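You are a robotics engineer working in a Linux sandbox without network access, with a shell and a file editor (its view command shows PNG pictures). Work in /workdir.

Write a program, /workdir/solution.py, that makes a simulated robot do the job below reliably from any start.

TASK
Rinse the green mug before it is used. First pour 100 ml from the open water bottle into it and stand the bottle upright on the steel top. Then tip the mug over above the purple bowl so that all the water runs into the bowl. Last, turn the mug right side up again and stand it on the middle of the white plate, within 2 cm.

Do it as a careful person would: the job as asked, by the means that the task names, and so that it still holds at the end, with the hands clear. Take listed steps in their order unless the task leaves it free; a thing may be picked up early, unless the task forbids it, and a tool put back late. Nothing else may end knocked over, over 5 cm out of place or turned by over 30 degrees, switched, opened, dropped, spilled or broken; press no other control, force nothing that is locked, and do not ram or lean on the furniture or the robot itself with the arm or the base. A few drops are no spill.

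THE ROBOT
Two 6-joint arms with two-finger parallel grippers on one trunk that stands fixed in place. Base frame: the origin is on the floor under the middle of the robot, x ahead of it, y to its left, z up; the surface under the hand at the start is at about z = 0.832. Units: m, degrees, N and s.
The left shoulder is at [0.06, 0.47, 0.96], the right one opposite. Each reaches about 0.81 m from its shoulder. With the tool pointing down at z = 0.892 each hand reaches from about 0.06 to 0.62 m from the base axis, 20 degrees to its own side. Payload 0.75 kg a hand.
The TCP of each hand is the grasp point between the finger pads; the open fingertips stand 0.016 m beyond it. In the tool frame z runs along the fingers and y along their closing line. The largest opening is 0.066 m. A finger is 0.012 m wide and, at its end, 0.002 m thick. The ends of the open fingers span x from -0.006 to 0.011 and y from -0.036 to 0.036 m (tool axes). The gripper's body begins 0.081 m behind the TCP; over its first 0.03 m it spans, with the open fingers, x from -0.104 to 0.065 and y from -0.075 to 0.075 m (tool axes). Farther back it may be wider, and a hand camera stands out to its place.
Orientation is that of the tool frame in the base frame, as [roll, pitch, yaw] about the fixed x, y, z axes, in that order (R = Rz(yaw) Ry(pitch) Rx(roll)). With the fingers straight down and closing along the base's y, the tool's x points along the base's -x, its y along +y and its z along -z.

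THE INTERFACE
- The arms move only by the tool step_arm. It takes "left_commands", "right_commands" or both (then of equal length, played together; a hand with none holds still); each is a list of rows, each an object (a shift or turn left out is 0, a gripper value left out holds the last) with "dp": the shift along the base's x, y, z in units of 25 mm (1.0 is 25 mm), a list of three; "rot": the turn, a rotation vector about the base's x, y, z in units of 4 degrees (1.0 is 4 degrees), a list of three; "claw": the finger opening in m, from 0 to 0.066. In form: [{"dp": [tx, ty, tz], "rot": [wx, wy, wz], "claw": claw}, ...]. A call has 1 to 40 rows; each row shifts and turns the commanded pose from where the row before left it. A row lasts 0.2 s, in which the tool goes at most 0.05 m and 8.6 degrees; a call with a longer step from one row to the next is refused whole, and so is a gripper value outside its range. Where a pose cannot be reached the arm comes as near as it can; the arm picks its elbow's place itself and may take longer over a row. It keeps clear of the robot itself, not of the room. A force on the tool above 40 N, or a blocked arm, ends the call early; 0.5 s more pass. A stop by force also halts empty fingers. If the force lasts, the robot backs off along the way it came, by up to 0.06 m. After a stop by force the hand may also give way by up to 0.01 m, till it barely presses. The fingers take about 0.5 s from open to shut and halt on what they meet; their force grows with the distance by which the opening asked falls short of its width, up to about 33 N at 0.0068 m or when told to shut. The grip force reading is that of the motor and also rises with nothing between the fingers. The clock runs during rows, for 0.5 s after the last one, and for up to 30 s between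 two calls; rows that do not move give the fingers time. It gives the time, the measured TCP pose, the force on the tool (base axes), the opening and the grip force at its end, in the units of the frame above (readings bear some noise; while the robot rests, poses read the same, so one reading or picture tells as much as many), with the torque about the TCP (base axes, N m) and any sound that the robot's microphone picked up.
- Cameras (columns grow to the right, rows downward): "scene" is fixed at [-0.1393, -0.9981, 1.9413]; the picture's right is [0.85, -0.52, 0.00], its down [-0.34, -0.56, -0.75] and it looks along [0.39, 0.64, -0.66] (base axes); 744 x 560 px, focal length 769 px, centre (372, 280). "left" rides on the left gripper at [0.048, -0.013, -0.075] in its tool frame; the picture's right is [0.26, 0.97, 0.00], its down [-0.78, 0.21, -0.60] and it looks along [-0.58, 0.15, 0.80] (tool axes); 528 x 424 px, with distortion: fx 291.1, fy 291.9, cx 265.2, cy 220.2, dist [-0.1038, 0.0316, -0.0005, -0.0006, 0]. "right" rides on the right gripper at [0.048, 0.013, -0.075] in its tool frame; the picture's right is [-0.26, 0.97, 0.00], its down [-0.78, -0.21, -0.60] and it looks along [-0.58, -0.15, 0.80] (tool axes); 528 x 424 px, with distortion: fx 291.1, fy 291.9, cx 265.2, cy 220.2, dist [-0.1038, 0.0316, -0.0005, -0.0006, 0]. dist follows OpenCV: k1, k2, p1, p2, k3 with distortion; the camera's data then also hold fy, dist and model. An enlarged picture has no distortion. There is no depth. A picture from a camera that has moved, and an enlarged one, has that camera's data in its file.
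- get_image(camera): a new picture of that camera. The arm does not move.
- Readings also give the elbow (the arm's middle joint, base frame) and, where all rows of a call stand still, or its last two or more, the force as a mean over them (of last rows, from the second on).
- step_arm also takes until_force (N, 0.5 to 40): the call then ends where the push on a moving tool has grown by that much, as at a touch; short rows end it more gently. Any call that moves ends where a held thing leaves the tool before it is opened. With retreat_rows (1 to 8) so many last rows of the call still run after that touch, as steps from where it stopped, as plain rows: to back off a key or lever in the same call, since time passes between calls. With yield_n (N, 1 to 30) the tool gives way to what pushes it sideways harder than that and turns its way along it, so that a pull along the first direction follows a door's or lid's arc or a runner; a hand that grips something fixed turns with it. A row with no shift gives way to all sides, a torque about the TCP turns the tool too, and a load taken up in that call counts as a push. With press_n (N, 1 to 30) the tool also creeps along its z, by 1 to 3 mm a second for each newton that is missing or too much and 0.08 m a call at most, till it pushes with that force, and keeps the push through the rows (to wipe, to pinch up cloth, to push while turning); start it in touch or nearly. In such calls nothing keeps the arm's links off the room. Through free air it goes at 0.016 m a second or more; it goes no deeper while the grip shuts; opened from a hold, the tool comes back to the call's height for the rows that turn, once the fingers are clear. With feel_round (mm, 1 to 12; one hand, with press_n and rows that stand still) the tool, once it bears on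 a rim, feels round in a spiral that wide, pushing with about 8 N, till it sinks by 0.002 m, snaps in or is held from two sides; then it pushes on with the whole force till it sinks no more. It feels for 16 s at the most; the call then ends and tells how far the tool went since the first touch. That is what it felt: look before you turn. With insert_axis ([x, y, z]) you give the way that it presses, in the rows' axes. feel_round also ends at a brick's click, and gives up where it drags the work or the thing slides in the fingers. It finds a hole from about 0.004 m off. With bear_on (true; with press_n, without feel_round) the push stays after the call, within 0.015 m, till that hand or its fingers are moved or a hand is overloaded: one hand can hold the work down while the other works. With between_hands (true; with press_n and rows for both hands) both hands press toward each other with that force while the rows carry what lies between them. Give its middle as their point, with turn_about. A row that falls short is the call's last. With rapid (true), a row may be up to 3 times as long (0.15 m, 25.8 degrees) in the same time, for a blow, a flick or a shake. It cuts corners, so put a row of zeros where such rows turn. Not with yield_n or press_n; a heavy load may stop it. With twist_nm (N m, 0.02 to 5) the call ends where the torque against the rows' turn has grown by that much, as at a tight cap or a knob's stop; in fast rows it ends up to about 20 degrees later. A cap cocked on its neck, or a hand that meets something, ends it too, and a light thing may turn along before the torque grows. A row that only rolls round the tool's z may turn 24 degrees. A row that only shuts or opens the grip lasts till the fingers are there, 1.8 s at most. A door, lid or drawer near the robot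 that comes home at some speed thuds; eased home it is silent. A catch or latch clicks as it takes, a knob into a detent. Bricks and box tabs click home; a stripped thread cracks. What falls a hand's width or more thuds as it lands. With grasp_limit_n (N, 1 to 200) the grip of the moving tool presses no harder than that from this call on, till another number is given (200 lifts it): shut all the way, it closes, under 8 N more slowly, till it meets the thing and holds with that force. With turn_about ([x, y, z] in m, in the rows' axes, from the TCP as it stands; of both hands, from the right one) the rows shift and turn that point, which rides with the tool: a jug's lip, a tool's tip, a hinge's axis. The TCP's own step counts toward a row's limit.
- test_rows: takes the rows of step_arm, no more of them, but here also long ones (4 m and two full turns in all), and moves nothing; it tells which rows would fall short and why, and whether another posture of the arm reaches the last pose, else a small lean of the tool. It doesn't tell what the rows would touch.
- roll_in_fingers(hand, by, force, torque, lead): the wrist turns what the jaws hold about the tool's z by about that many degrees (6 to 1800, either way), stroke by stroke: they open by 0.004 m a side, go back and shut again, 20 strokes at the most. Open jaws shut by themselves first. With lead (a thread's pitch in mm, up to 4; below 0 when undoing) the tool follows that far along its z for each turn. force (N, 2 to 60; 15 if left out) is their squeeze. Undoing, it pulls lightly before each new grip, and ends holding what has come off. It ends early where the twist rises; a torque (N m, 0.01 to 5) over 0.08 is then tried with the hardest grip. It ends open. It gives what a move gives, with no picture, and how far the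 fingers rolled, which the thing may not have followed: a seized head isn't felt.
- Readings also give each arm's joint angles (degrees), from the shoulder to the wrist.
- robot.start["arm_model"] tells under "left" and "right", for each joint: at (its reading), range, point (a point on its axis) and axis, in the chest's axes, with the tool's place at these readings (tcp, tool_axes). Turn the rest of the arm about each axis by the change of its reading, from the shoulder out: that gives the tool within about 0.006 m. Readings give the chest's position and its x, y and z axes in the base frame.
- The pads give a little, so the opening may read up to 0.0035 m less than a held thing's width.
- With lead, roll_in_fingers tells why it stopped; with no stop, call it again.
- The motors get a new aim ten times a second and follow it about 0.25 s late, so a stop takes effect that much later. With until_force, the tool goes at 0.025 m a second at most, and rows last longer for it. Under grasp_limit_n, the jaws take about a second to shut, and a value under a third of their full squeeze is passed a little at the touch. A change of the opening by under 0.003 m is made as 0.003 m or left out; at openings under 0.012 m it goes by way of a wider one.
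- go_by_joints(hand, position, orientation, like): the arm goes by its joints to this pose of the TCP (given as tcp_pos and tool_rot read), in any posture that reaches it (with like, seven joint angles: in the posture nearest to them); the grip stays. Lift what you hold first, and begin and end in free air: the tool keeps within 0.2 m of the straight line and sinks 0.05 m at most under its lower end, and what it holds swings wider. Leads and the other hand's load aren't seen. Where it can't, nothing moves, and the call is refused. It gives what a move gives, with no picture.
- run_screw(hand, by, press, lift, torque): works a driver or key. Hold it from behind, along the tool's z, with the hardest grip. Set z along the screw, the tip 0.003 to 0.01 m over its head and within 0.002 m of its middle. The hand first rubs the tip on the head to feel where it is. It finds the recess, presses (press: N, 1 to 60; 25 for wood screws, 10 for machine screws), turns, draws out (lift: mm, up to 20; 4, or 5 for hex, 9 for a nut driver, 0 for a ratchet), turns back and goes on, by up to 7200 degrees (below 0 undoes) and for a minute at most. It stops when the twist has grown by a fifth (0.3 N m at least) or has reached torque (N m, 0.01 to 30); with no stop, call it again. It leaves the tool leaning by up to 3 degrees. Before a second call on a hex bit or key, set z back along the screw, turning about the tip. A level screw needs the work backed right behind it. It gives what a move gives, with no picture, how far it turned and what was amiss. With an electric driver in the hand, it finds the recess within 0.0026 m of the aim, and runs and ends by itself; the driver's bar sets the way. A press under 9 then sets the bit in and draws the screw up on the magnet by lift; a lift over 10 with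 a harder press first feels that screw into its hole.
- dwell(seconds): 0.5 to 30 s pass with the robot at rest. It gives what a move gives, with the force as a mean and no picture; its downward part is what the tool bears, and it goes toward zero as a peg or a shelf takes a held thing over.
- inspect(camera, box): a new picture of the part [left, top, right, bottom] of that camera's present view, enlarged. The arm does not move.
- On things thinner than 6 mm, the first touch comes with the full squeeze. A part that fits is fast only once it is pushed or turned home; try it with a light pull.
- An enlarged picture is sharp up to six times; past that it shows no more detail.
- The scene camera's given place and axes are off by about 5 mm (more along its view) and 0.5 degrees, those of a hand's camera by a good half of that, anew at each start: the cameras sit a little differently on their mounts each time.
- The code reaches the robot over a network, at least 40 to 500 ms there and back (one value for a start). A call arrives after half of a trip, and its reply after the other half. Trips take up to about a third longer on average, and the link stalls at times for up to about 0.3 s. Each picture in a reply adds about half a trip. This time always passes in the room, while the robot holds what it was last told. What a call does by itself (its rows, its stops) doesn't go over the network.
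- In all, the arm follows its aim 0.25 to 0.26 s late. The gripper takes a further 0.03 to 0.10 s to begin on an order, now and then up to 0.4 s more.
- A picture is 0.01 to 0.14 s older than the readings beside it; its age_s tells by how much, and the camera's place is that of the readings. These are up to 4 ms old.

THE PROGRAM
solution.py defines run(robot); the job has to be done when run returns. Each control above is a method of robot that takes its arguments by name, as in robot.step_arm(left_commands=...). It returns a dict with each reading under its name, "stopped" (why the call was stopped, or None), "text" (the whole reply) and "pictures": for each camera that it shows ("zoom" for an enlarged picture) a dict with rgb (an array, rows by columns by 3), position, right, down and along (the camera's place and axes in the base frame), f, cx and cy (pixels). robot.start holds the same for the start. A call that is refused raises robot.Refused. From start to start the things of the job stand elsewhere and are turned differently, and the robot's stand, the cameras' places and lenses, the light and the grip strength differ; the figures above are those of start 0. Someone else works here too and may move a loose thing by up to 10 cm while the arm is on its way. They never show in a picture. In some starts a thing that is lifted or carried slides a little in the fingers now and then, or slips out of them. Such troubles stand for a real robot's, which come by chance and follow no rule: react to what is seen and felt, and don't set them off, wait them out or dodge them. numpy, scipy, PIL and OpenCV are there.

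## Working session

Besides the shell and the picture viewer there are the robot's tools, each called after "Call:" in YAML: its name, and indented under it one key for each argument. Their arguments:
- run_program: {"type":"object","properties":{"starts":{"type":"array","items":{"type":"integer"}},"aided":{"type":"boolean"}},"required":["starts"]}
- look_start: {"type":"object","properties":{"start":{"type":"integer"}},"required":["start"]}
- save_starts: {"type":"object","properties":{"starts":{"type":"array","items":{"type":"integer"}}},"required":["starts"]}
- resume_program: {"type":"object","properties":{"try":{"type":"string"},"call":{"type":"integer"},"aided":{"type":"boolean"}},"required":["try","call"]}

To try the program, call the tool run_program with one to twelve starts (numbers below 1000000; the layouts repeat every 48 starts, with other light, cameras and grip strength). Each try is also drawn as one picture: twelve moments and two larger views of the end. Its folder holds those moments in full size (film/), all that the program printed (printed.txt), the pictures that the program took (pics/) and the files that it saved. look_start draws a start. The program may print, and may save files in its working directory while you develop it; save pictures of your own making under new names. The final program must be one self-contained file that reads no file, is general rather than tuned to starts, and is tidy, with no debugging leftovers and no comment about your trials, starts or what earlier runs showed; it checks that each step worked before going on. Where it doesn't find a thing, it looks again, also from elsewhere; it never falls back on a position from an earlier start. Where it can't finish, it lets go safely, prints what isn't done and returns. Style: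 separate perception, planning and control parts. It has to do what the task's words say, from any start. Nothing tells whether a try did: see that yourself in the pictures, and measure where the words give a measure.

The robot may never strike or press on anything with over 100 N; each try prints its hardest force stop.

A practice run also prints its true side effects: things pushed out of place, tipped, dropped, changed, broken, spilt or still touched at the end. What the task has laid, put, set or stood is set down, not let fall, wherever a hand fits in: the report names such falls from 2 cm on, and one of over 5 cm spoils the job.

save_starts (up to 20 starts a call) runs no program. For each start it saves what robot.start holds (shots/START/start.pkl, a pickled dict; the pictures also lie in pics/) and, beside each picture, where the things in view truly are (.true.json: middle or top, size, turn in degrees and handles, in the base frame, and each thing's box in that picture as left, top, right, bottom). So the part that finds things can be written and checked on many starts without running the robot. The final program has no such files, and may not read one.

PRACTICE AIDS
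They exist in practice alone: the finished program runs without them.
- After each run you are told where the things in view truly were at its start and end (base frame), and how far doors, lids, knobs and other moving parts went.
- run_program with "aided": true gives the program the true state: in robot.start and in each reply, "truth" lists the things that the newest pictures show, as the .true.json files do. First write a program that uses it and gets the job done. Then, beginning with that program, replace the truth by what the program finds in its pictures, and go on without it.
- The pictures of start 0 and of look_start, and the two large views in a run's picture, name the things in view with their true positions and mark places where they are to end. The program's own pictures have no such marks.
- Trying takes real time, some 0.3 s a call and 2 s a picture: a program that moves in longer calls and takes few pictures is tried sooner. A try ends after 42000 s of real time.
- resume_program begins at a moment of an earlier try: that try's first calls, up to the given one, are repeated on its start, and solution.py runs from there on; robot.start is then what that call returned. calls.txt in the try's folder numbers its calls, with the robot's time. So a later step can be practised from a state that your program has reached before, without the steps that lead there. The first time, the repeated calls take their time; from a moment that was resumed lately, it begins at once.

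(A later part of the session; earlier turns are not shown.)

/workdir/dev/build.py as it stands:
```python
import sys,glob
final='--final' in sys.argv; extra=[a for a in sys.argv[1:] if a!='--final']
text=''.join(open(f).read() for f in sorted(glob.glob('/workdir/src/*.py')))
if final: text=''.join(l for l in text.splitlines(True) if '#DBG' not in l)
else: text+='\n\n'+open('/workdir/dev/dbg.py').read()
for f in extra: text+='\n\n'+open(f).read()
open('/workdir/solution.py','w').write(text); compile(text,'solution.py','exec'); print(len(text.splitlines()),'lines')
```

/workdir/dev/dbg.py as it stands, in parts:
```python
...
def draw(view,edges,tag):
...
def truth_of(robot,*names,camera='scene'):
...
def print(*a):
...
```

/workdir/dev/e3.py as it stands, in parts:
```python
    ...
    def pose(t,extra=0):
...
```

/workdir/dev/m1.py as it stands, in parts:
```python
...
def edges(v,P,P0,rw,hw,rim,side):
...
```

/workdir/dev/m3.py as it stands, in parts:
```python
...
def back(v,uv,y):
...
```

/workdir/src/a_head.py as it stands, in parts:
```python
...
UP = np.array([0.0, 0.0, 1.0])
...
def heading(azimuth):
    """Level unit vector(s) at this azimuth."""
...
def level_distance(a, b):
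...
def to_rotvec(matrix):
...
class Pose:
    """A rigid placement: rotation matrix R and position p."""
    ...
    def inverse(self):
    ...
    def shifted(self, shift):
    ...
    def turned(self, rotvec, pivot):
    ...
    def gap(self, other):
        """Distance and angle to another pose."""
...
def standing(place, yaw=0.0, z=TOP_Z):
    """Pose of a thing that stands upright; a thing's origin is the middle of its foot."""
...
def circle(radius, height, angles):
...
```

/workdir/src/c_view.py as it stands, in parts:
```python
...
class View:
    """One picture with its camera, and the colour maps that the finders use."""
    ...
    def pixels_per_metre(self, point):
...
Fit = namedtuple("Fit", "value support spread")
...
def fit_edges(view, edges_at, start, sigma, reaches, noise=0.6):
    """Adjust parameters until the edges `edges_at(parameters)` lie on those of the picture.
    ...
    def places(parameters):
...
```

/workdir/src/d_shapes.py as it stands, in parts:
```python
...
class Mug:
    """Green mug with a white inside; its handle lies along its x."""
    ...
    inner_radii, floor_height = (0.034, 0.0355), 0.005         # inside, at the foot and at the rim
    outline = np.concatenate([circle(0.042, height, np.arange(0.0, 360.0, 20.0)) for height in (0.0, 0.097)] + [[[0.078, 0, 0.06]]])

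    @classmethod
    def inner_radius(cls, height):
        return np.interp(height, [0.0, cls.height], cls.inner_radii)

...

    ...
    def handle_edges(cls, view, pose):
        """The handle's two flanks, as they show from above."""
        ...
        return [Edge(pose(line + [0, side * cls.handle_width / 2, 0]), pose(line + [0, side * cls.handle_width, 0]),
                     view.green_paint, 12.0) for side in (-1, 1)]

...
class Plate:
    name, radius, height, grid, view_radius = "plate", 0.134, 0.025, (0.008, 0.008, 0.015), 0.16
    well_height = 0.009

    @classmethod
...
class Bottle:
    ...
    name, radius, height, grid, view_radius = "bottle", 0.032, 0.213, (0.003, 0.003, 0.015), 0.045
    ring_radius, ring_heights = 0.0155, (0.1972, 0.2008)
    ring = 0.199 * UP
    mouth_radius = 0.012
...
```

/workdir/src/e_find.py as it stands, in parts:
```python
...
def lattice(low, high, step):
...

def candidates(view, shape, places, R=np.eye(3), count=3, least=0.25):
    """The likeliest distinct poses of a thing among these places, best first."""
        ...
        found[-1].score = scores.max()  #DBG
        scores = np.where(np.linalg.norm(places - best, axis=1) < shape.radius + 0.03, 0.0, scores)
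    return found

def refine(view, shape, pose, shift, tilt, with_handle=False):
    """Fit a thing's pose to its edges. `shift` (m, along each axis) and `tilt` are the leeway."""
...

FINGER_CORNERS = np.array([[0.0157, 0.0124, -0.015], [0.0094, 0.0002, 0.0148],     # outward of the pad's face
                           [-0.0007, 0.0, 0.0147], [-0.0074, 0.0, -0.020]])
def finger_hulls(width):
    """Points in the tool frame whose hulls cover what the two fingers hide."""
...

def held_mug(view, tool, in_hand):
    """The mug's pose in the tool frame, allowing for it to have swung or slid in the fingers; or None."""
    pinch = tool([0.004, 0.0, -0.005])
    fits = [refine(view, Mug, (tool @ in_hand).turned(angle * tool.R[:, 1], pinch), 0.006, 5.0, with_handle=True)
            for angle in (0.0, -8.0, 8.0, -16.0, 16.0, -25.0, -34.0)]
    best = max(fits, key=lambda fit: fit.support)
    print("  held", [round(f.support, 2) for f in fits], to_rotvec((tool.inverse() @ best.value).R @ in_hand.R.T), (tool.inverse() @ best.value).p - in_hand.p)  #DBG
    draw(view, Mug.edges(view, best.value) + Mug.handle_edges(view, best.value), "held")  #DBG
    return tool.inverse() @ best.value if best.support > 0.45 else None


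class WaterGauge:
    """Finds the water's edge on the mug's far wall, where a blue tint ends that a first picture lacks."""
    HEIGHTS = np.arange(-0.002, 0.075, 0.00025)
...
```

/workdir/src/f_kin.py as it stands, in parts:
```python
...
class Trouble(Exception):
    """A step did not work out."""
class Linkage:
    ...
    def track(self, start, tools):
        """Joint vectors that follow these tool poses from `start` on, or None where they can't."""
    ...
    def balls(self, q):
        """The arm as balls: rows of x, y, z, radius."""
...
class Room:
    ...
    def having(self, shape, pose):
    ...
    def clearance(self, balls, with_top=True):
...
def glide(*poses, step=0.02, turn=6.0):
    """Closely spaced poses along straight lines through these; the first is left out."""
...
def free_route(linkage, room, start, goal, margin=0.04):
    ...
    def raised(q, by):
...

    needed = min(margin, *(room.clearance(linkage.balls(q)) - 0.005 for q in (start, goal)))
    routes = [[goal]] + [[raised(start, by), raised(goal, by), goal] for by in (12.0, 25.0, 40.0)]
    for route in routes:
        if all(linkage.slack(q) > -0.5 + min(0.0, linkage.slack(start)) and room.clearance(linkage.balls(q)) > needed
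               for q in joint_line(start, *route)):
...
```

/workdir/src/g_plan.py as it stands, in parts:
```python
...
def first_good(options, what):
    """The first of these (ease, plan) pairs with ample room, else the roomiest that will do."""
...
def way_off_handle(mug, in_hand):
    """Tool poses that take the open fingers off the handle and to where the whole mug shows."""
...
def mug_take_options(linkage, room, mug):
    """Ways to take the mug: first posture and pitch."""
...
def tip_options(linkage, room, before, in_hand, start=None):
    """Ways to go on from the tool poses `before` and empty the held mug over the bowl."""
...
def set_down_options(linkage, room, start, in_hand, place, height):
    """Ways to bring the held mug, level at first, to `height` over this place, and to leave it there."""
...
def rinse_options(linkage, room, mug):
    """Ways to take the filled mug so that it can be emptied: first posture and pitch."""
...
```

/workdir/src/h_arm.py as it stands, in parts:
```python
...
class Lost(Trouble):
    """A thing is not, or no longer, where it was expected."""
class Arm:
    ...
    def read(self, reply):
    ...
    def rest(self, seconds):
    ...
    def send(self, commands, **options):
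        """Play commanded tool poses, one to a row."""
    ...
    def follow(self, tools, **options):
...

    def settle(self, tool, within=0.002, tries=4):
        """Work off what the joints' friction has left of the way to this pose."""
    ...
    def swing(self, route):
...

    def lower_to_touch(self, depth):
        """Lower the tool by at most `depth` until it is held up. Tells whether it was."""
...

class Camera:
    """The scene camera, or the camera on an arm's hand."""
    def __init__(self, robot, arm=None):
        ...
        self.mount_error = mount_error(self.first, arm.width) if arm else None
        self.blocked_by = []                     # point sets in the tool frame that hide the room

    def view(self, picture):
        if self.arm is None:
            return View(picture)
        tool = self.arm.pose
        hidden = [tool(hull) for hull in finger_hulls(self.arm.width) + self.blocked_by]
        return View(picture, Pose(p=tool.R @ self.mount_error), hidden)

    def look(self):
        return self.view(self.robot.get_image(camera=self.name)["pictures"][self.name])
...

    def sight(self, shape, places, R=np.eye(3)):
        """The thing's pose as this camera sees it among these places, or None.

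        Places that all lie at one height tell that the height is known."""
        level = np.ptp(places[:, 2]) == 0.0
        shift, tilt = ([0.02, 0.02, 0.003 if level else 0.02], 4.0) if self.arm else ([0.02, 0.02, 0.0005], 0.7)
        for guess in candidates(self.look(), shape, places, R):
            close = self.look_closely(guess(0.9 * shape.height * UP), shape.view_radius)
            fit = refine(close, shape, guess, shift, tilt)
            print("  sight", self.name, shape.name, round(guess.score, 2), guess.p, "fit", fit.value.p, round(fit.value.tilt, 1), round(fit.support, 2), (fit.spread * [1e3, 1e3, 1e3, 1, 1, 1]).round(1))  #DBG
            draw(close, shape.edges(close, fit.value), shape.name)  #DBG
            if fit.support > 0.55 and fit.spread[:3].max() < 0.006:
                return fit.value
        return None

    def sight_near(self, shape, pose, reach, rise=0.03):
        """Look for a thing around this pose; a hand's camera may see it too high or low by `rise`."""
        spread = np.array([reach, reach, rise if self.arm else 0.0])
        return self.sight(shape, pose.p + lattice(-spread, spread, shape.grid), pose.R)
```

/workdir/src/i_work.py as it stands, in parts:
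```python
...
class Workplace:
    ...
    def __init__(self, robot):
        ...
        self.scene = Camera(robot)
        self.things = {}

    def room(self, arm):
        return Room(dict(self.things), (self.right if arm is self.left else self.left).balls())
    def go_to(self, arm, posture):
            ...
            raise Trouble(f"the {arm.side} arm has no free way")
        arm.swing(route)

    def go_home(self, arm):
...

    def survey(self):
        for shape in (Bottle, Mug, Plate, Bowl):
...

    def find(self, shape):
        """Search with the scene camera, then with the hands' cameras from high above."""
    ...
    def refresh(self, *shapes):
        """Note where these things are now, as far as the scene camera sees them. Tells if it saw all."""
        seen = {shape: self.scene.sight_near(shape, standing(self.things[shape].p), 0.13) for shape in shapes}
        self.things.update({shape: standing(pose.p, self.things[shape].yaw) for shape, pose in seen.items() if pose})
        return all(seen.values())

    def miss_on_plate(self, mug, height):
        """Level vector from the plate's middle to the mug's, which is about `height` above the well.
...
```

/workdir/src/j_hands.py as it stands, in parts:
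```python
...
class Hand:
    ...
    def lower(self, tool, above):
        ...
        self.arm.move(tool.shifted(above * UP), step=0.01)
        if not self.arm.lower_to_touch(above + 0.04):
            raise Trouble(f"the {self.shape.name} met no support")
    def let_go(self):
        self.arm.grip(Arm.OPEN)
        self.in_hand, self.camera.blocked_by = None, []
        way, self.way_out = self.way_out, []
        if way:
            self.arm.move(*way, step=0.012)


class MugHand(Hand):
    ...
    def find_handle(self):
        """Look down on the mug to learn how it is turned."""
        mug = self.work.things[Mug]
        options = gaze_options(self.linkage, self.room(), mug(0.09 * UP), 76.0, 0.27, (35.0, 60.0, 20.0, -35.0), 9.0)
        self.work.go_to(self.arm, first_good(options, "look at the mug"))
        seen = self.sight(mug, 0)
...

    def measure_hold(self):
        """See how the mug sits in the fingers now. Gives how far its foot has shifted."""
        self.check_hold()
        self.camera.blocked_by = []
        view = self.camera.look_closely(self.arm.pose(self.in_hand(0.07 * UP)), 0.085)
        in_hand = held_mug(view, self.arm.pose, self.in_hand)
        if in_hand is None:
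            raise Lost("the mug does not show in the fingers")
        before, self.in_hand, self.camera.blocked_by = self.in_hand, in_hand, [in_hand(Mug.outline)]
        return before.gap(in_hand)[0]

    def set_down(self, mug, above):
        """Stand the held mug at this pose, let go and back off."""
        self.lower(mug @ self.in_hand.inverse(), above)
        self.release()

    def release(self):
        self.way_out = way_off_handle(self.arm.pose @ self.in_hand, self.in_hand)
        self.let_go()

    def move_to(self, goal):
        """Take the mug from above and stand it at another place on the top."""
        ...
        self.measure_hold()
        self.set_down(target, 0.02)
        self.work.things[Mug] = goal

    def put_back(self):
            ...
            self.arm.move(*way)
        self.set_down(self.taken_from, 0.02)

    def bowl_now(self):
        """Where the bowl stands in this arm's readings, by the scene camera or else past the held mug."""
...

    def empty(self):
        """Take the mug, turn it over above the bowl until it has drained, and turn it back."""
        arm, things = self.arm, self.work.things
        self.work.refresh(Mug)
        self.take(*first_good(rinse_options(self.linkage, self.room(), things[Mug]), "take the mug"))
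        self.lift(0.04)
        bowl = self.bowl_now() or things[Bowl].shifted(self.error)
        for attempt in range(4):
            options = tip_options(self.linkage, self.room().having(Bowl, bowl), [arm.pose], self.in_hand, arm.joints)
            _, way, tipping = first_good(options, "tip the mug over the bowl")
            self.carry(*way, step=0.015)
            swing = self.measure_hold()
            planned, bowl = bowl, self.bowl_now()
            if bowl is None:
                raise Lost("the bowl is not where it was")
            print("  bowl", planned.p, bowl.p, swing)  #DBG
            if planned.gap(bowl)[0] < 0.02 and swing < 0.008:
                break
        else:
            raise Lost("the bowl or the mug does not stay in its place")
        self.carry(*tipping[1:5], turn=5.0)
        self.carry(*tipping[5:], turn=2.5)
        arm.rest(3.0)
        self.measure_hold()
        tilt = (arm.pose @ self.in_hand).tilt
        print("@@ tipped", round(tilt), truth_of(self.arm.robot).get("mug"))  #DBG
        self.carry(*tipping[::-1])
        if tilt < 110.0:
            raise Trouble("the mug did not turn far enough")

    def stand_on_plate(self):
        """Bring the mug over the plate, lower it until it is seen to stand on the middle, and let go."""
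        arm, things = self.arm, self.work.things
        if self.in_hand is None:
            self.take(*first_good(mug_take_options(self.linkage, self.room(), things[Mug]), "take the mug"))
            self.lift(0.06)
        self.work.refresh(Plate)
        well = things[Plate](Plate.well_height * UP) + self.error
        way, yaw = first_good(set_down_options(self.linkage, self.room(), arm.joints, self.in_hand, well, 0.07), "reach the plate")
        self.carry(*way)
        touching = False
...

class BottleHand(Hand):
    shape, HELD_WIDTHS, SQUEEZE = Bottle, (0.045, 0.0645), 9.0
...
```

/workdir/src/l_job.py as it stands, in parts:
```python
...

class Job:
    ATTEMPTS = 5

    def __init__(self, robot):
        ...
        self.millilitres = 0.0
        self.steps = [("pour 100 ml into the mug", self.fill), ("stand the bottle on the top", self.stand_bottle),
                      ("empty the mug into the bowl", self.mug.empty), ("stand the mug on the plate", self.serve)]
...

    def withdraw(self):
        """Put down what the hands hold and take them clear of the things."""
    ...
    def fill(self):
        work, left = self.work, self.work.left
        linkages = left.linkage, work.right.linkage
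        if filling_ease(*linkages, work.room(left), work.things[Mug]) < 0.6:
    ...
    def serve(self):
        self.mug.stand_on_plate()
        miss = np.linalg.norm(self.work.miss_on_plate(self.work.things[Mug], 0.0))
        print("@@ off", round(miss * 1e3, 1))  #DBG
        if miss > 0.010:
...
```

```bash
cd /workdir && cat > dev/ed.py <<'EOF'
def sub(p,old,new):
    p='/workdir/src/'+p+'.py'; s=open(p).read(); assert s.count(old)==1,(p,s.count(old),old[:60]); open(p,'w').write(s.replace(old,new))
def between(p,a,b,new):
    p='/workdir/src/'+p+'.py'; s=open(p).read(); i=s.index(a); j=s.index(b,i) if b else len(s); open(p,'w').write(s[:i]+new+s[j:])
EOF
cp -r src /workdir/dev/src_025
python3 - <<'EOF'
import sys; sys.path.insert(0,'dev')
from ed import *
between('e_find','def refine(','FINGER_CORNERS','''def refine(view, shape, pose, shift, turn, with_handle=False, pivot=None):
    """Fit a thing's pose to its edges. `shift` and `turn` are the leeway along and about its axes."""
    pivot = pose(shape.height * UP) if pivot is None else pivot

    def pose_at(x):
        return pose.turned(pose.R @ x[3:], pivot).shifted(pose.R @ x[:3])

    def edges_at(x):
        trial = pose_at(x)
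        return shape.edges(view, trial) + (shape.handle_edges(view, trial) if with_handle else [])

    scale = view.pixels_per_metre(pose(shape.height * UP))
    widest = np.clip(1.6 * shape.grid[0] * scale, 4.0, 60.0)
    sigma = [*np.broadcast_to(shift, 3), *(turn if np.ndim(turn) else (turn, turn, 6.0))]
    fit = fit_edges(view, edges_at, np.zeros(6), sigma, np.geomspace(widest, 3.0, 5), noise=max(0.6, 0.00025 * scale))
    return Fit(pose_at(fit.value), fit.support, fit.spread)


def at_height(view, shape, pose, z):
    """The pose slid along the line of sight until the thing's foot is at this height."""
    ray = pose(shape.height * UP) - view.camera.p
    return pose.shifted(ray * (z - pose.p[2]) / ray[2])


''')
between('e_find','def held_mug(','class WaterGauge','''def held_mug(view, tool, in_hand):
    """The mug's pose in the tool frame, allowing for it to have swung or slid between the pads; or None."""
    pinch, mug = tool([0.004, 0.0, -0.005]), tool @ in_hand
    fits = [refine(view, Mug, mug.turned(angle * tool.R[:, 1], pinch).shifted(-slide * mug.axis),
                   (0.003, 0.0012, 0.003), (1.0, 4.0, 2.0), with_handle=True, pivot=pinch)
            for slide in (0.0, 0.01) for angle in (0.0, -12.0, 12.0, -25.0, 25.0)]
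    best = max(fits, key=lambda fit: fit.support - 0.006 * fit.value.gap(mug)[1])
    print("  held", [round(f.support, 2) for f in fits], round(best.support, 2), to_rotvec(mug.R.T @ best.value.R).round(1), (1e3 * (mug.inverse()(pinch) - best.value.inverse()(pinch))).round(1))  #DBG
    draw(view, Mug.edges(view, best.value) + Mug.handle_edges(view, best.value), "held")  #DBG
    return tool.inverse() @ best.value if best.support > 0.4 else None


''')
sub('d_shapes','view.green_paint, 12.0) for side','view.green, 0.15) for side')
between('d_shapes','    outline = np.concatenate([circle(0.042','\n    @classmethod\n    def inner_radius','')
sub('e_find','''def candidates(view, shape, places, R=np.eye(3), count=3, least=0.25):''','''def candidates(view, shape, places, R=np.eye(3), count=8, least=0.25):''')
sub('e_find','''< shape.radius + 0.03, 0.0, scores)''','''< 0.05, 0.0, scores)''')

between('h_arm','    def lower_to_touch(','class Camera','''    def lower_to_touch(self, level):
        """Lower the tool until it stops following its command, which should be at about this height.

        Tells whether it was held up. Before the tool has begun to sink, or higher up, a short halt
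        is put down to the joints' friction."""
        line, easy, halts, sinking = self.pose, self.command, 0, False
        trace = []  #DBG
        while self.pose.p[2] > level - 0.035:
            height = self.pose.p[2]
            self.move(Pose(line.R, [*line.p[:2], height - 0.005]), step=0.003)
            trace.append("%.1f/%.0f" % ((self.pose.p[2] - level) * 1e3, self.force[2]))  #DBG
            if height - self.pose.p[2] > 0.0015:
                easy, halts, sinking = self.command, 0, line.p[2] - self.pose.p[2] > 0.005
            else:
                halts += 1
            if halts >= (4 if sinking and self.pose.p[2] < level + 0.008 else 8):
                self.send(glide(self.command, easy, step=0.01))
                print("    touch", self.side, round((line.p[2] - level) * 1e3), *trace, "end", ((self.pose.p - [*line.p[:2], level]) * 1e3).round(1))  #DBG
                return True
        print("    touch none", *trace)  #DBG
        return False


''')
between('h_arm','        self.blocked_by = []','    def look(self)','''
    def view(self, picture):
        if self.arm is None:
            return View(picture)
        tool = self.arm.pose
        return View(picture, Pose(p=tool.R @ self.mount_error), [tool(hull) for hull in finger_hulls(self.arm.width)])

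''')
between('h_arm','    def sight(self, shape',None,'''    def sight(self, shape, places, R=np.eye(3)):
        """The thing's pose as this camera sees it among these places, or None.

        The scene camera is too far off to tell heights; it takes that of the places."""
        leeway = (0.02, 4.0) if self.arm else (0.02, 0.7)
        view = self.look()
        guesses = [(refine(view, shape, guess, *leeway).support * (shape.radius > 0.03) - 0.1 * min(rank, 2), guess)
                   for rank, guess in enumerate(candidates(view, shape, places, R))]
        for merit, guess in sorted(guesses, key=lambda pair: -pair[0])[:3]:
            close = self.look_closely(guess(0.9 * shape.height * UP), shape.view_radius)
            fit = refine(close, shape, guess, *leeway)
            print("  sight", self.name, shape.name, [g is guess for _, g in guesses].index(True), round(guess.score, 2), round(merit, 2), "fit", fit.value.p, round(fit.value.tilt, 1), round(fit.support, 2), (fit.spread[:3].max() * 1e3).round(1))  #DBG
            draw(close, shape.edges(close, fit.value), shape.name)  #DBG
            if fit.support > shape.least_support:
                return fit.value if self.arm else at_height(close, shape, fit.value, guess.p[2])
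        return None

    def sight_near(self, shape, pose, reach):
        """Look for a thing around this pose; a hand's camera may also see it too high or too low."""
        spread = np.array([reach, reach, 0.03 if self.arm else 0.0])
        return self.sight(shape, pose.p + lattice(-spread, spread, shape.grid), pose.R)
''')
sub('d_shapes','''0.062
''','''0.062
    least_support = 0.55
''')
sub('d_shapes','''0.135

''','''0.135
    least_support = 0.45

''')
sub('d_shapes','''    well_height = 0.009
''','''    least_support = 0.38
    well_height = 0.009
''')
sub('d_shapes','''0.045
    ring_radius''','''0.045
    least_support = 0.55
    ring_radius''')
sub('h_arm','''    def settle(self''','''    def retreat(self, tools):
        """Go through these poses for as far as the joints allow."""
        path = glide(self.pose, *tools, step=0.012)
        while path and self.linkage.track(self.joints, path) is None:
            path.pop()
        if path:
            self.follow(path)

    def settle(self''')
sub('f_kin','''    needed = min(margin, *(room.clearance(linkage.balls(q)) - 0.005 for q in (start, goal)))
    routes = [[goal]] + [[raised(start, by), raised(goal, by), goal] for by in (12.0, 25.0, 40.0)]
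    for route in routes:
''','''    gaps = [room.clearance(linkage.balls(q)) for q in (start, goal)]
    needed = min(margin, min(gaps) - 0.005)
    detours = [[raised(start, by), raised(goal, by), goal] for by in (12.0, 25.0, 40.0)]
    for route in [[goal], *detours] if gaps[0] > 0.015 else [*detours, [goal]]:
''')

between('i_work','    def miss_on_plate(',None,'''    def watch(self, shape):
        """Bring the right hand's camera to where it sees this thing and what is held over it."""
        try:
            options = witness_options(self.right.linkage, self.room(self.right), self.things[shape]((shape.height + 0.04) * UP))
            self.go_to(self.right, first_good(options, f"look at the {shape.name}"))
        except Trouble as trouble:
            print(f"The right hand cannot help: {trouble}")
            return False
        self.watched = shape
        return True

    def cameras_on(self, shape):
        """Cameras that may see this thing, the handiest first."""
        if self.watched is shape:
            yield self.right.camera
        yield self.scene
        if self.watch(shape):
            yield self.right.camera
            yield self.scene

    def mug_from(self, shape, mug):
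        """Where the mug, which is at about this pose, lies from the middle of that thing's foot.

        One camera has to see both, so that its errors cancel."""
        for camera in self.cameras_on(shape):
            known = self.things[shape]
            seen = camera.sight_near(shape, known, 0.15)
            seen_mug = seen and camera.sight_near(Mug, Pose(seen.R @ mug.R, mug.p), 0.08)
            if seen and camera is self.scene:
                seen = self.things[shape] = standing(seen.p)
            if seen_mug:
                return seen.inverse()(seen_mug.p)
        raise Lost(f"the mug and the {shape.name} do not show together")
''')
sub('i_work','''        self.things = {}
''','''        self.things = {}
        self.watched = None                      # the thing that the right hand's camera is set on
''')
sub('i_work','''        arm.swing(route)
''','''        if arm is self.right:
            self.watched = None
        arm.swing(route)
''')
between('i_work','    def survey(','    def find(self','''    def survey(self, needed):
        """Find the things that are still needed; the others only have to be kept clear of."""
        for shape in (Bottle, Mug, Plate, Bowl):
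            if shape in needed:
                self.find(shape)
            else:
                self.refresh(shape)
        self.find_lid()

''')
sub('i_work',''' Tells if it saw all."""''','''"""''')
sub('i_work','''        return all(seen.values())
''','')

sub('j_hands','''        if not self.arm.lower_to_touch(above + 0.04):''','''        if not self.arm.lower_to_touch(tool.p[2]):''')
sub('j_hands','''        self.in_hand, self.camera.blocked_by = None, []
        way, self.way_out = self.way_out, []
        if way:
            self.arm.move(*way, step=0.012)
''','''        way, self.in_hand, self.way_out = self.way_out, None, []
        self.arm.retreat(way)
''')
between('j_hands','    def measure_hold(','    def move_to(','''    def measure_hold(self):
        """See how the mug sits in the fingers now."""
        self.check_hold()
        view = self.camera.look_closely(self.arm.pose(self.in_hand(0.07 * UP)), 0.085)
        in_hand = held_mug(view, self.arm.pose, self.in_hand)
        if in_hand is None:
            raise Lost("the mug does not show in the fingers")
        self.in_hand = in_hand

    def place_of(self, shape):
        """Where the middle of this thing's foot is in the arm's readings, judged from the held mug."""
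        self.measure_hold()
        mug = self.arm.pose @ self.in_hand
        return mug.p - self.work.mug_from(shape, mug.shifted(-self.error))

    def release(self):
        self.way_out = way_off_handle(self.arm.pose @ self.in_hand, self.in_hand)
        self.let_go()

''')
sub('j_hands','''        self.set_down(target, 0.02)
''','''        self.lower(target @ self.in_hand.inverse(), 0.02)
        self.release()
''')
sub('j_hands','''        self.set_down(self.taken_from, 0.02)
''','''        self.lower(self.taken_from @ self.in_hand.inverse(), 0.02)
        self.let_go()
''')
between('j_hands','    def bowl_now(','class BottleHand','''    def empty(self):
        """Take the mug, turn it over above the bowl until it has drained, and turn it back."""
        arm, things = self.arm, self.work.things
        self.work.refresh(Mug, Bowl)
        self.take(*first_good(rinse_options(self.linkage, self.room(), things[Mug]), "take the mug"))
        self.lift(0.04)
        self.work.refresh(Bowl)
        bowl = things[Bowl].shifted(self.error)
        for attempt in range(5):
            options = tip_options(self.linkage, self.room().having(Bowl, bowl), [arm.pose], self.in_hand, arm.joints)
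            _, way, tipping = first_good(options, "tip the mug over the bowl")
            arrived = attempt and arm.pose.gap(way[-1])[0] < 0.05
            self.carry(*way, step=0.015)
            if arrived:
                break
            print("  bowl", bowl.p)  #DBG
            bowl = Pose(p=self.place_of(Bowl))
            print("  bowl", bowl.p)  #DBG
        else:
            raise Lost("the bowl or the mug does not stay in its place")
        self.carry(*tipping[1:5], turn=5.0)
        self.carry(*tipping[5:], turn=2.5)
        arm.rest(3.0)
        tipped = arm.pose
        print("@@ tipped", round((tipped @ self.in_hand).tilt), brief(truth_of(self.arm.robot).get("mug")))  #DBG
        self.carry(*tipping[::-1])
        self.measure_hold()
        if (tipped @ self.in_hand).tilt < 110.0:
            raise Trouble("the mug did not turn far enough")

    def stand_on_plate(self):
        """Bring the mug over the plate, lower it until it is seen to stand on the middle, and let go."""
        arm, things = self.arm, self.work.things
        if self.in_hand is None:
            self.take(*first_good(mug_take_options(self.linkage, self.room(), things[Mug]), "take the mug"))
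            self.lift(0.06)
        self.work.refresh(Plate)
        self.work.watch(Plate)
        well = things[Plate](Plate.well_height * UP) + self.error
        way, yaw = first_good(set_down_options(self.linkage, self.room(), arm.joints, self.in_hand, well, 0.06), "reach the plate")
        self.carry(*way)
        spot, touching = standing(-Mug.middle * heading(yaw), yaw, Plate.well_height), False
        for attempt in range(8):
            goal = spot.shifted(self.place_of(Plate))
            mug, tool = arm.pose @ self.in_hand, goal @ self.in_hand.inverse()
            miss, height = level_distance(mug.p, goal.p), mug.p[2] - goal.p[2]
            print("  over plate", ((mug.p - goal.p) * 1e3).round(1))  #DBG
            if touching and miss < 0.004 + 0.0006 * attempt:
                break
            hover = tool.shifted((0.022 if miss < 0.03 else 0.05) * UP)
            self.carry(arm.pose.shifted(max(hover.p[2] - arm.pose.p[2], 0.0) * UP), hover, step=0.012)
            arm.settle(hover)
            touching = miss < 0.012 and height < 0.04
            if touching:
                self.lower(tool, 0.015)
        else:
            raise Trouble("the mug does not come to the plate's middle")
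        things[Mug] = spot.shifted(things[Plate].p)
        self.release()


''')
sub('l_job','''        miss = np.linalg.norm(self.work.miss_on_plate(self.work.things[Mug], 0.0))
''','''        mug = self.work.things[Mug]
        miss = level_distance(self.work.mug_from(Plate, mug), -Mug.middle * heading(mug.yaw))
''')
between('l_job','        self.steps = [','    def withdraw','''        self.steps = [Step("pour 100 ml into the mug", self.fill, (Bottle, Mug, Bowl, Plate)),
                      Step("stand the bottle on the top", self.stand_bottle, (Bottle, Mug, Bowl, Plate)),
                      Step("empty the mug into the bowl", self.mug.empty, (Mug, Bowl, Plate)),
                      Step("stand the mug on the plate", self.serve, (Mug, Plate))]

    def run(self):
        """Do the steps in their order; after trouble, put things down, look anew and try again."""
        failures, looked = 0, False
        while self.steps and failures < self.ATTEMPTS:
            step = self.steps[0]
            try:
                if not looked:
                    self.work.survey(step.needed)
                    self.mug.find_handle()
                    looked = True
                step.action()
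                self.steps.pop(0)
                failures = 0
            except (Trouble, self.work.left.robot.Refused) as trouble:
                print(f"Trouble while trying to {step.name}: {trouble}")
                failures, looked = failures + 1, False
                self.withdraw()
        self.withdraw()
        print("Not done: " + "; ".join(step.name for step in self.steps) if self.steps else "The job is done.")

''')
sub('l_job','class Job:\n','Step = namedtuple("Step", "name action needed")\n\n\nclass Job:\n')
sub('l_job','''        work, left = self.work, self.work.left
''','''        if self.millilitres >= Pouring.ENOUGH:
            return
        work, left = self.work, self.work.left
''')
s=open('dev/dbg.py').read()
s+='''
def brief(t): return t and (t['centre'],t.get('tilt'))
'''
open('dev/dbg.py','w').write(s)
EOF
python3 dev/build.py
```

```text
1834 lines
```

Call:
run_program:
  starts: [8,6,9,10]
  aided: true

```text
start 8: the program crashed; ended at 208 s after 185 calls; force stops 0; side effects: mug is still touched; picture: runs/026_start8/film.png
truly, at the start (base frame, m): sparkling water bottle middle [0.421, -0.334, 0.938], turned 98.0 degrees; mug middle [0.287, 0.18, 0.879], turned -90.0 degrees; steel draining top top [0.54, -0.01, 0.832], turned -90.0 degrees; purple mixing bowl middle [0.724, 0.272, 0.879], turned -99.0 degrees; dinner plate middle [0.364, -0.049, 0.844], turned 7.0 degrees; lid middle [0.48, -0.25, 0.838], turned -90.0 degrees
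truly, at the end (base frame, m): sparkling water bottle middle [0.43, -0.345, 0.938], turned 92.0 degrees; mug middle [0.633, 0.36, 0.992], turned 178.0 degrees; steel draining top top [0.54, -0.01, 0.832], turned -90.0 degrees; purple mixing bowl middle [0.724, 0.272, 0.879], turned -99.0 degrees; dinner plate middle [0.364, -0.049, 0.844], turned 7.0 degrees; lid middle [0.48, -0.25, 0.838], turned -90.0 degrees
@@ measured 98.6 0.173 31.74
Trouble while trying to stand the bottle on the top: the bottle met no support
Trouble while withdrawing the right hand: the bottle met no support
@@ tipped 141 ([0.696, 0.321, 1.113], 140)
Traceback (most recent call last):
  File "solution.py", line 1811, in run
    Job(robot).run()
    ~~~~~~~~~~~~~~^^
  File "solution.py", line 1760, in run
    step.action()
    ~~~~~~~~~~~^^
  File "solution.py", line 1802, in serve
    self.mug.stand_on_plate()
    ~~~~~~~~~~~~~~~~~~~~~~~^^
  File "solution.py", line 1545, in stand_on_plate
    self.work.watch(Plate)
    ~~~~~~~~~~~~~~~^^^^^^^
  File "solution.py", line 1319, in watch
    options = witness_options(self.right.linkage, self.room(self.right), self.things[shape]((shape.height + 0.04) * UP))
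              ^^^^^^^^^^^^^^^
NameError: name 'witness_options' is not defined. Did you mean: 'rinse_options'?

start 6: the program crashed; ended at 166 s after 176 calls; force stops 1, the hardest at 40 N; side effects: mug tipped; picture: runs/026_start6/film.png
truly, at the start (base frame, m): sparkling water bottle middle [0.371, -0.415, 0.938], turned 77.0 degrees; mug middle [0.403, 0.18, 0.879], turned -90.0 degrees; steel draining top top [0.54, -0.06, 0.832], turned -90.0 degrees; purple mixing bowl middle [0.615, 0.241, 0.879], turned 106.0 degrees; dinner plate middle [0.43, -0.092, 0.844], turned 19.0 degrees; lid middle [0.48, -0.3, 0.838], turned -90.0 degrees
truly, at the end (base frame, m): sparkling water bottle middle [0.371, -0.415, 0.938], turned 77.0 degrees; mug middle [0.391, 0.148, 0.888], turned -171.0 degrees; steel draining top top [0.54, -0.06, 0.832], turned -90.0 degrees; purple mixing bowl middle [0.615, 0.241, 0.879], turned 106.0 degrees; dinner plate middle [0.43, -0.092, 0.844], turned 19.0 degrees; lid middle [0.48, -0.3, 0.838], turned -90.0 degrees
Trouble while trying to pour 100 ml into the mug: the left arm was stopped: stopped in row 2 (left hand): the force on the tool passed its limit at 40 N (the readings are from after the stop); the commanded pose is now the measured one
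Trouble while trying to pour 100 ml into the mug: the mug met no support
Trouble while withdrawing the left hand: the left arm cannot follow its path
Trouble while trying to pour 100 ml into the mug: the mug or its handle does not show
Traceback (most recent call last):
  File "solution.py", line 1811, in run
    Job(robot).run()
    ~~~~~~~~~~~~~~^^
  File "solution.py", line 1757, in run
    self.work.survey(step.needed)
    ~~~~~~~~~~~~~~~~^^^^^^^^^^^^^
  File "solution.py", line 1277, in survey
    self.find(shape)
    ~~~~~~~~~^^^^^^^
  File "solution.py", line 1285, in find
    pose = self.scene.sight(shape, places)
  File "solution.py", line 1223, in sight
    guesses = [(refine(view, shape, guess, *leeway).support * (shape.radius > 0.03) - 0.1 * min(rank, 2), guess)
                ~~~~~~^^^^^^^^^^^^^^^^^^^^^^^^^^^^^
  File "solution.py", line 490, in refine
    fit = fit_edges(view, edges_at, np.zeros(6), sigma, np.geomspace(widest, 3.0, 5), noise=max(0.6, 0.00025 * scale))
  File "solution.py", line 269, in fit_edges
    jacobian = np.stack([np.sum((places(x + 0.01 * step) - uv) * normal, axis=1) / 0.01
                                 ~~~~~~~~~~~~~~~~~~~~~~~~^~~~
ValueError: operands could not be broadcast together with shapes (64,2) (46,2)

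start 9: the program ran to its end; ended at 353 s after 281 calls; force stops 1, the hardest at 40 N; side effects: mug tipped; picture: runs/026_start9/film.png
truly, at the start (base frame, m): sparkling water bottle middle [0.335, -0.413, 0.938], turned 90.0 degrees; mug middle [0.33, 0.098, 0.879], turned -90.0 degrees; steel draining top top [0.54, -0.06, 0.832], turned -90.0 degrees; purple mixing bowl middle [0.567, 0.199, 0.879], turned -112.0 degrees; dinner plate middle [0.37, -0.113, 0.844], turned -90.0 degrees; lid middle [0.48, -0.3, 0.838], turned -90.0 degrees
truly, at the end (base frame, m): sparkling water bottle middle [0.335, -0.413, 0.938], turned 90.0 degrees; mug middle [0.447, 0.12, 0.863], turned -19.0 degrees; steel draining top top [0.54, -0.06, 0.832], turned -90.0 degrees; purple mixing bowl middle [0.567, 0.199, 0.879], turned -112.0 degrees; dinner plate middle [0.37, -0.113, 0.844], turned -90.0 degrees; lid middle [0.48, -0.3, 0.838], turned -90.0 degrees
Trouble while trying to pour 100 ml into the mug: the left arm was stopped: stopped in row 2 (left hand): the force on the tool passed its limit at 40 N (the readings are from after the stop); the commanded pose is now the measured one
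Trouble while trying to pour 100 ml into the mug: the mug met no support
Trouble while withdrawing the left hand: the left arm cannot follow its path
Trouble while trying to pour 100 ml into the mug: the mug was not found
Trouble while trying to pour 100 ml into the mug: the mug was not found
Trouble while trying to pour 100 ml into the mug: the mug was not found
Not done: pour 100 ml into the mug; stand the bottle on the top; empty the mug into the bowl; stand the mug on the plate

start 10: the program ran to its end; ended at 326 s after 276 calls; force stops 5, the hardest at 40 N; side effects: mug tipped; picture: runs/026_start10/film.png
truly, at the start (base frame, m): sparkling water bottle middle [0.31, -0.385, 0.938], turned -94.0 degrees; mug middle [0.383, 0.303, 0.879], turned -90.0 degrees; purple mixing bowl middle [0.732, 0.21, 0.879], turned -154.0 degrees; dinner plate middle [0.43, -0.005, 0.844], turned 89.0 degrees; lid middle [0.48, -0.25, 0.838], turned -90.0 degrees
truly, at the end (base frame, m): sparkling water bottle middle [0.31, -0.385, 0.938], turned -94.0 degrees; mug middle [0.371, 0.361, 0.877], turned -89.0 degrees; steel draining top top [0.54, -0.01, 0.832], turned -90.0 degrees; purple mixing bowl middle [0.732, 0.21, 0.879], turned -154.0 degrees; dinner plate middle [0.43, -0.005, 0.844], turned 89.0 degrees; lid middle [0.48, -0.25, 0.838], turned -90.0 degrees
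Trouble while trying to pour 100 ml into the mug: the left arm was stopped: stopped in row 2 (left hand): the force on the tool passed its limit at 40 N (the readings are from after the stop); the commanded pose is now the measured one
Trouble while trying to pour 100 ml into the mug: the left arm was stopped: stopped in row 2 (left hand): the force on the tool passed its limit at 40 N (the readings are from after the stop); the commanded pose is now the measured one
Trouble while withdrawing the left hand: the left arm was stopped: stopped in row 2 (left hand): the force on the tool passed its limit at 40 N (the readings are from after the stop); the commanded pose is now the measured one
Trouble while trying to pour 100 ml into the mug: the left arm was stopped: stopped in row 2 (left hand): the force on the tool passed its limit at 40 N (the readings are from after the stop); the commanded pose is now the measured one
Trouble while withdrawing the left hand: the left arm was stopped: stopped in row 2 (left hand): the force on the tool passed its limit at 40 N (the readings are from after the stop); the commanded pose is now the measured one
Trouble while trying to pour 100 ml into the mug: the mug or its handle does not show
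Trouble while trying to pour 100 ml into the mug: the mug or its handle does not show
Not done: pour 100 ml into the mug; stand the bottle on the top; empty the mug into the bowl; stand the mug on the plate
```

```bash
cd /workdir && grep -h "touch" runs/026_start*/log.txt | cut -c1-420; grep -h "held" runs/026_start*/log.txt | cut -c1-200
```

```text
    touch left 22 16.4/3 11.0/2 7.1/3 2.9/3 -2.3/3 -8.3/3 -13.7/-0 -14.4/8 -18.2/8 -21.1/11 -22.1/15 -22.8/21 -23.3/28 -23.7/33 end [ -0.3  -0.7 -23.7]
    touch left 38 34.9/14 34.1/3 33.9/7 33.6/10 33.3/3 33.3/3 32.6/13 32.2/13 32.0/8 end [ -2.2 -12.   31.5]
    touch none 21.9/4 16.9/4 11.2/1 6.5/2 2.5/3 1.2/6 -2.6/9 -4.5/12 -12.3/7 -17.6/8 -24.8/8 -29.1/7 -34.2/4 -40.1/7
    touch none 14.2/7 12.6/11 9.4/12 3.1/12 -0.7/12 -5.7/12 -10.8/12 -15.7/12 -20.9/14 -25.9/14 -31.5/16 -34.5/14 -39.7/14
    touch none 12.6/3 9.1/2 3.2/2 -1.5/3 -6.3/3 -11.2/4 -16.0/2 -22.6/3 -26.8/4 -30.8/3 -36.9/4
    touch left 9 -14.9/-3 -27.3/-4 -26.6/0 -24.7/-5 -26.5/-4 -26.5/7 -26.6/17 -27.0/21 -27.2/21 end [  0.7  -0.8 -27.4]
    touch none 21.4/4 16.7/4 11.0/4 5.6/4 1.7/5 -0.7/8 -1.2/13 -2.4/15 -13.6/10 -18.9/9 -25.0/8 -30.2/8 -35.8/8
  held [0.64, 0.64, 0.62, 0.66, 0.05, 0.64, 0.64, 0.62, 0.66, 0.2] 0.64 [ 0.1  0.7 -1.5] [-5.1  0.5 -1.7]
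  held [0.64, 0.66, 0.52, 0.59, 0.42, 0.64, 0.66, 0.55, 0.66, 0.52] 0.66 [ 1.1 -2.  -0.8] [1.5 0.3 0.3]
  held [0.61, 0.61, 0.54, 0.64, 0.0, 0.62, 0.62, 0.59, 0.64, 0.15] 0.64 [ 1.2 -4.8 -0.8] [-2.2  0.3  3.5]
  held [0.64, 0.64, 0.59, 0.57, 0.43, 0.64, 0.64, 0.61, 0.62, 0.52] 0.64 [-0.   0.2  0.2] [-0.2 -0.1 -0.1]
  held [0.61, 0.61, 0.59, 0.55, 0.06, 0.61, 0.61, 0.59, 0.62, 0.1] 0.62 [ 1.  -4.6 -1.4] [-2.5  0.7  3.1]
  held [0.61, 0.62, 0.57, 0.54, 0.43, 0.61, 0.61, 0.61, 0.62, 0.53] 0.62 [ 0.9 -2.  -0.2] [ 2.   0.3 -0.1]
  held [0.64, 0.64, 0.46, 0.59, 0.0, 0.62, 0.64, 0.55, 0.64, 0.02] 0.62 [ 0.  -3.2 -0.2] [-6.   0.1 -3.4]
  held [0.64, 0.64, 0.48, 0.64, 0.36, 0.64, 0.64, 0.54, 0.43, 0.46] 0.64 [ 0.2  1.2 -0.3] [-1.9  0.1 -3.6]
  held [0.01, 0.28, 0.01, 1.0, 0.0, 0.44, 0.47, 0.03, 0.98, 0.0] 1.0 [  3.3 -41.9  -0.5] [-2.5  0.3 -5.7]
  held [0.98, 0.97, 0.98, 0.96, 0.38, 0.97, 0.96, 0.97, 0.6, 0.98] 0.98 [-0.5 -1.9  0.4] [-0.9 -0.3 -1.6]
  held [0.66, 0.64, 0.32, 0.66, 0.19, 0.64, 0.64, 0.55, 0.59, 0.22] 0.66 [-0.3 -2.6 -1.7] [-2.3  0.6  1.2]
  held [0.65, 0.64, 0.64, 0.63, 0.44, 0.66, 0.66, 0.64, 0.67, 0.54] 0.67 [ 1.4 -2.2 -1. ] [0.8 0.4 0.5]
  held [0.61, 0.61, 0.61, 0.64, 0.46, 0.61, 0.62, 0.59, 0.64, 0.57] 0.64 [ 2.6 -1.5 -2.4] [-0.3  1.2  2.8]
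  held [0.42, 0.55, 0.05, 0.54, 0.05, 0.58, 0.57, 0.0, 0.59, 0.04] 0.58 [-0.  -4.6 -0.3] [ -5.8  -0.1 -10.8]
  held [0.56, 0.55, 0.45, 0.35, 0.0, 0.6, 0.58, 0.54, 0.13, 0.49] 0.6 [ 0.1  4.4 -1.1] [-0.1  0.6 -6.9]
  held [0.0, 0.23, 0.04, 0.93, 0.0, 0.01, 0.41, 0.0, 0.93, 0.05] 0.93 [ -0.  -37.8   0.6] [-4.2  0.2 -7.2]
  held [0.97, 0.97, 0.98, 0.96, 0.37, 0.97, 0.96, 0.97, 0.96, 0.55] 0.98 [-0.5 -0.9 -0.1] [ 0.4  0.2 -0.4]
```

```bash
cd /workdir && for s in 6 9 10; do echo == $s; sed -n '1,/Trouble/p' runs/026_start$s/log.txt | grep -v "settled\|handle score\|mount" | cut -c1-170 | tail -n +5; done; grep -n touch runs/026_start8/log.txt | cut -c1-100
```

```text
== 6
    plan look at the mug 4.13
  sight left mug 0 0.8 1.0 fit [0.3938 0.1979 0.8376] 3.3 1.0 0.6
  handle [0.3955 0.1982 0.8369] -89.5 [-0.9  2.  -0. ] 0.9 [0.1 0.1 0.3 0.2 0.2 0.2]
    plan a place for filling the mug 1.05
    plan move the mug 1.28
  sight left mug 0 0.95 1.0 fit [0.3982 0.2025 0.8371] 2.9 1.0 0.4
  handle [0.3984 0.2041 0.8368] -88.9 [3.5 1.4 0. ] 0.99 [0.1 0.2 0.3 0.9 0.7 0.2]
  stage 0 off [  0.3949 -11.7909   8.5313] 3.2
  sight left mug 0 0.91 1.0 fit [0.3998 0.2007 0.8362] 1.2 1.0 0.3
  handle [0.4001 0.2014 0.8359] -88.7 [1.6 0.4 0. ] 0.98 [0.1 0.2 0.3 0.7 0.7 0.2]
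  stage 1 off [-1.4368  1.0487 -0.0677] 2.2
  handle [0.4004 0.2004 0.8346] -89.5 [0.8 0.6 0. ] 0.88 [0.2 0.2 1.2 1.2 0.8 0.5]
  stage 2 off [ 0.1049 -0.2878  0.4293] 1.5
  handle [0.4003 0.2004 0.8362] -89.2 [0.4 0.8 0. ] 0.86 [0.1 0.2 0.8 1.2 0.9 0.4]
  stage 3 off [0.3228 0.1605 2.9817] 0.4
  gripped 0.0087
  held [0.64, 0.64, 0.46, 0.59, 0.0, 0.62, 0.64, 0.55, 0.64, 0.02] 0.62 [ 0.  -3.2 -0.2] [-6.   0.1 -3.4]
  held [0.64, 0.64, 0.48, 0.64, 0.36, 0.64, 0.64, 0.54, 0.43, 0.46] 0.64 [ 0.2  1.2 -0.3] [-1.9  0.1 -3.6]
Trouble while trying to pour 100 ml into the mug: the left arm was stopped: stopped in row 2 (left hand): the force on the tool passed its limit at 40 N (the readings are
== 9
  sight scene plate 0 0.86 0.81 fit [ 0.3683 -0.1229  0.8206] 0.7 0.88 1.0
  sight scene bowl 0 0.95 1.0 fit [0.574  0.1873 0.8283] 0.4 1.0 0.9
    plan look at the mug 4.1
  sight left mug 0 0.79 1.0 fit [0.3299 0.1178 0.84  ] 2.4 1.0 0.6
  handle [0.3295 0.1181 0.84  ] -88.1 [-0.9  2.3 -0. ] 0.85 [0.1 0.1 0.5 0.7 0.5 0.3]
    plan a place for filling the mug 0.98
    plan move the mug 1.2
  sight left mug 0 0.62 1.0 fit [0.3264 0.1186 0.8392] 3.6 1.0 0.3
  handle [0.326  0.1184 0.8392] -86.6 [-1.7  3.6 -0. ] 0.87 [0.2 0.2 0.3 0.9 0.8 0.3]
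  stage 0 off [ 4.3125 27.4082 13.1886] 4.4
  sight left mug 0 0.79 0.85 fit [0.3318 0.1173 0.8373] 2.2 0.99 0.3
  handle [0.332  0.1171 0.8373] -87.3 [-2.3 -0.1  0. ] 0.77 [0.2 0.2 0.3 0.8 0.8 0.3]
  stage 1 off [-4.1641  2.0362  5.397 ] 4.5
  handle [0.3286 0.1144 0.8364] -86.9 [-2.2 -0.1 -0. ] 0.7 [0.2 0.5 2.4 1.5 1.5 0.8]
  stage 2 off [-3.7014 -1.8965 -1.7624] 1.1
  handle [0.329  0.1146 0.8364] -87.4 [-2.1 -0.2  0. ] 0.62 [0.7 0.6 1.3 1.5 1.5 0.9]
  stage 3 off [-1.4234  0.8116 -1.541 ] 0.6
  gripped 0.0118
  held [0.42, 0.55, 0.05, 0.54, 0.05, 0.58, 0.57, 0.0, 0.59, 0.04] 0.58 [-0.  -4.6 -0.3] [ -5.8  -0.1 -10.8]
  held [0.56, 0.55, 0.45, 0.35, 0.0, 0.6, 0.58, 0.54, 0.13, 0.49] 0.6 [ 0.1  4.4 -1.1] [-0.1  0.6 -6.9]
Trouble while trying to pour 100 ml into the mug: the left arm was stopped: stopped in row 2 (left hand): the force on the tool passed its limit at 40 N (the readings are
== 10
  sight scene bowl 0 0.92 1.0 fit [0.7022 0.224  0.8534] 0.3 1.0 2.1
    plan look at the mug 4.36
  sight left mug 0 0.63 1.0 fit [0.3657 0.3213 0.8325] 3.3 1.0 0.3
  handle [0.3659 0.3214 0.8323] -91.6 [-0.1  3.1 -0. ] 0.9 [0.1 0.1 0.3 0.2 0.2 0.2]
    plan a place for filling the mug 0.73
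    plan move the mug 1.69
  sight left mug 0 0.8 1.0 fit [0.3691 0.3198 0.8339] 3.8 1.0 0.4
  handle [0.369  0.3198 0.8338] -91.0 [0.1 3.8 0. ] 0.87 [0.1 0.1 0.3 0.7 0.6 0.3]
  stage 0 off [6.2459 9.9106 5.9733] 3.4
  sight left mug 0 0.79 1.0 fit [0.3714 0.3211 0.8341] 3.7 1.0 0.3
  handle [0.3716 0.3211 0.834 ] -91.0 [0.4 3.6 0. ] 0.94 [0.1 0.2 0.2 0.7 0.5 0.2]
  stage 1 off [1.9884 0.0389 0.7298] 0.4
  handle [0.3738 0.322  0.833 ] -90.7 [-0.1  3.8 -0. ] 0.8 [0.2 0.3 1.1 1.1 1.  0.5]
  stage 2 off [ 3.3897  2.7772 -1.7246] 0.6
  handle [0.3759 0.3233 0.8333] -89.0 [0.3 3.7 0. ] 0.89 [0.2 0.3 0.9 1.2 1.  0.6]
  stage 3 off [3.6943 0.7553 0.089 ] 1.8
  handle [0.3757 0.3226 0.8338] -90.4 [-0.3  3.7 -0. ] 0.83 [0.1 0.2 0.8 1.2 0.9 0.5]
  stage 3 off [-2.8134  0.939   0.9449] 1.7
  gripped 0.009
  held [0.64, 0.64, 0.62, 0.66, 0.05, 0.64, 0.64, 0.62, 0.66, 0.2] 0.64 [ 0.1  0.7 -1.5] [-5.1  0.5 -1.7]
  held [0.64, 0.66, 0.52, 0.59, 0.42, 0.64, 0.66, 0.55, 0.66, 0.52] 0.66 [ 1.1 -2.  -0.8] [1.5 0.3 0.3]
Trouble while trying to pour 100 ml into the mug: the left arm was stopped: stopped in row 2 (left hand): the force on the tool passed its limit at 40 N (the readings are
78:    touch none 14.2/7 12.6/11 9.4/12 3.1/12 -0.7/12 -5.7/12 -10.8/12 -15.7/12 -20.9/14 -25.9/14 -
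81:    touch none 12.6/3 9.1/2 3.2/2 -1.5/3 -6.3/3 -11.2/4 -16.0/2 -22.6/3 -26.8/4 -30.8/3 -36.9/4
```

```bash
cd /workdir && ls runs/026_start9 runs/026_start6 | grep "d01[0-9]" | tr '\n' ' '; A=runs/026_start9; B=runs/026_start6; python3 dev/mont.py /tmp/m1.png 3 0.8 $A/d012_handle.jpg $A/d013_held.jpg $A/d014_held.jpg $B/d012_handle.jpg $B/d013_held.jpg $B/d014_held.jpg
```

```text
d010_handle.jpg d011_handle.jpg d012_handle.jpg d013_held.jpg d014_held.jpg d015_bottle.jpg d016_mug.jpg d017_plate.jpg d018_bowl.jpg d019_mug.jpg d010_mug.jpg d011_handle.jpg d012_handle.jpg d013_handle.jpg d014_held.jpg d015_held.jpg d016_bottle.jpg d017_bottle.jpg d018_mug.jpg d019_plate.jpg [ WARN:0@0.010] global loadsave.cpp:275 findDecoder imread_('runs/026_start9/d013_held.jpg'): can't open/read file: check file path/integrity
Traceback (most recent call last):
  File "/workdir/dev/mont.py", line 15, in <module>
    cv2.imwrite(out,montage(ims,cols,scale))
                    ~~~~~~~^^^^^^^^^^^^^^^^
  File "/workdir/dev/mont.py", line 3, in montage
    ims=[cv2.resize(i,None,fx=scale,fy=scale,interpolation=cv2.INTER_AREA) if scale!=1 else i for i in ims]
         ~~~~~~~~~~^^^^^^^^^^^^^^^^^^^^^^^^^^^^^^^^^^^^^^^^^^^^^^^^^^^^^^^
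cv2.error: OpenCV(4.12.0) /io/opencv/modules/imgproc/src/resize.cpp:4208: error: (-215:Assertion failed) !ssize.empty() in function 'resize'
```

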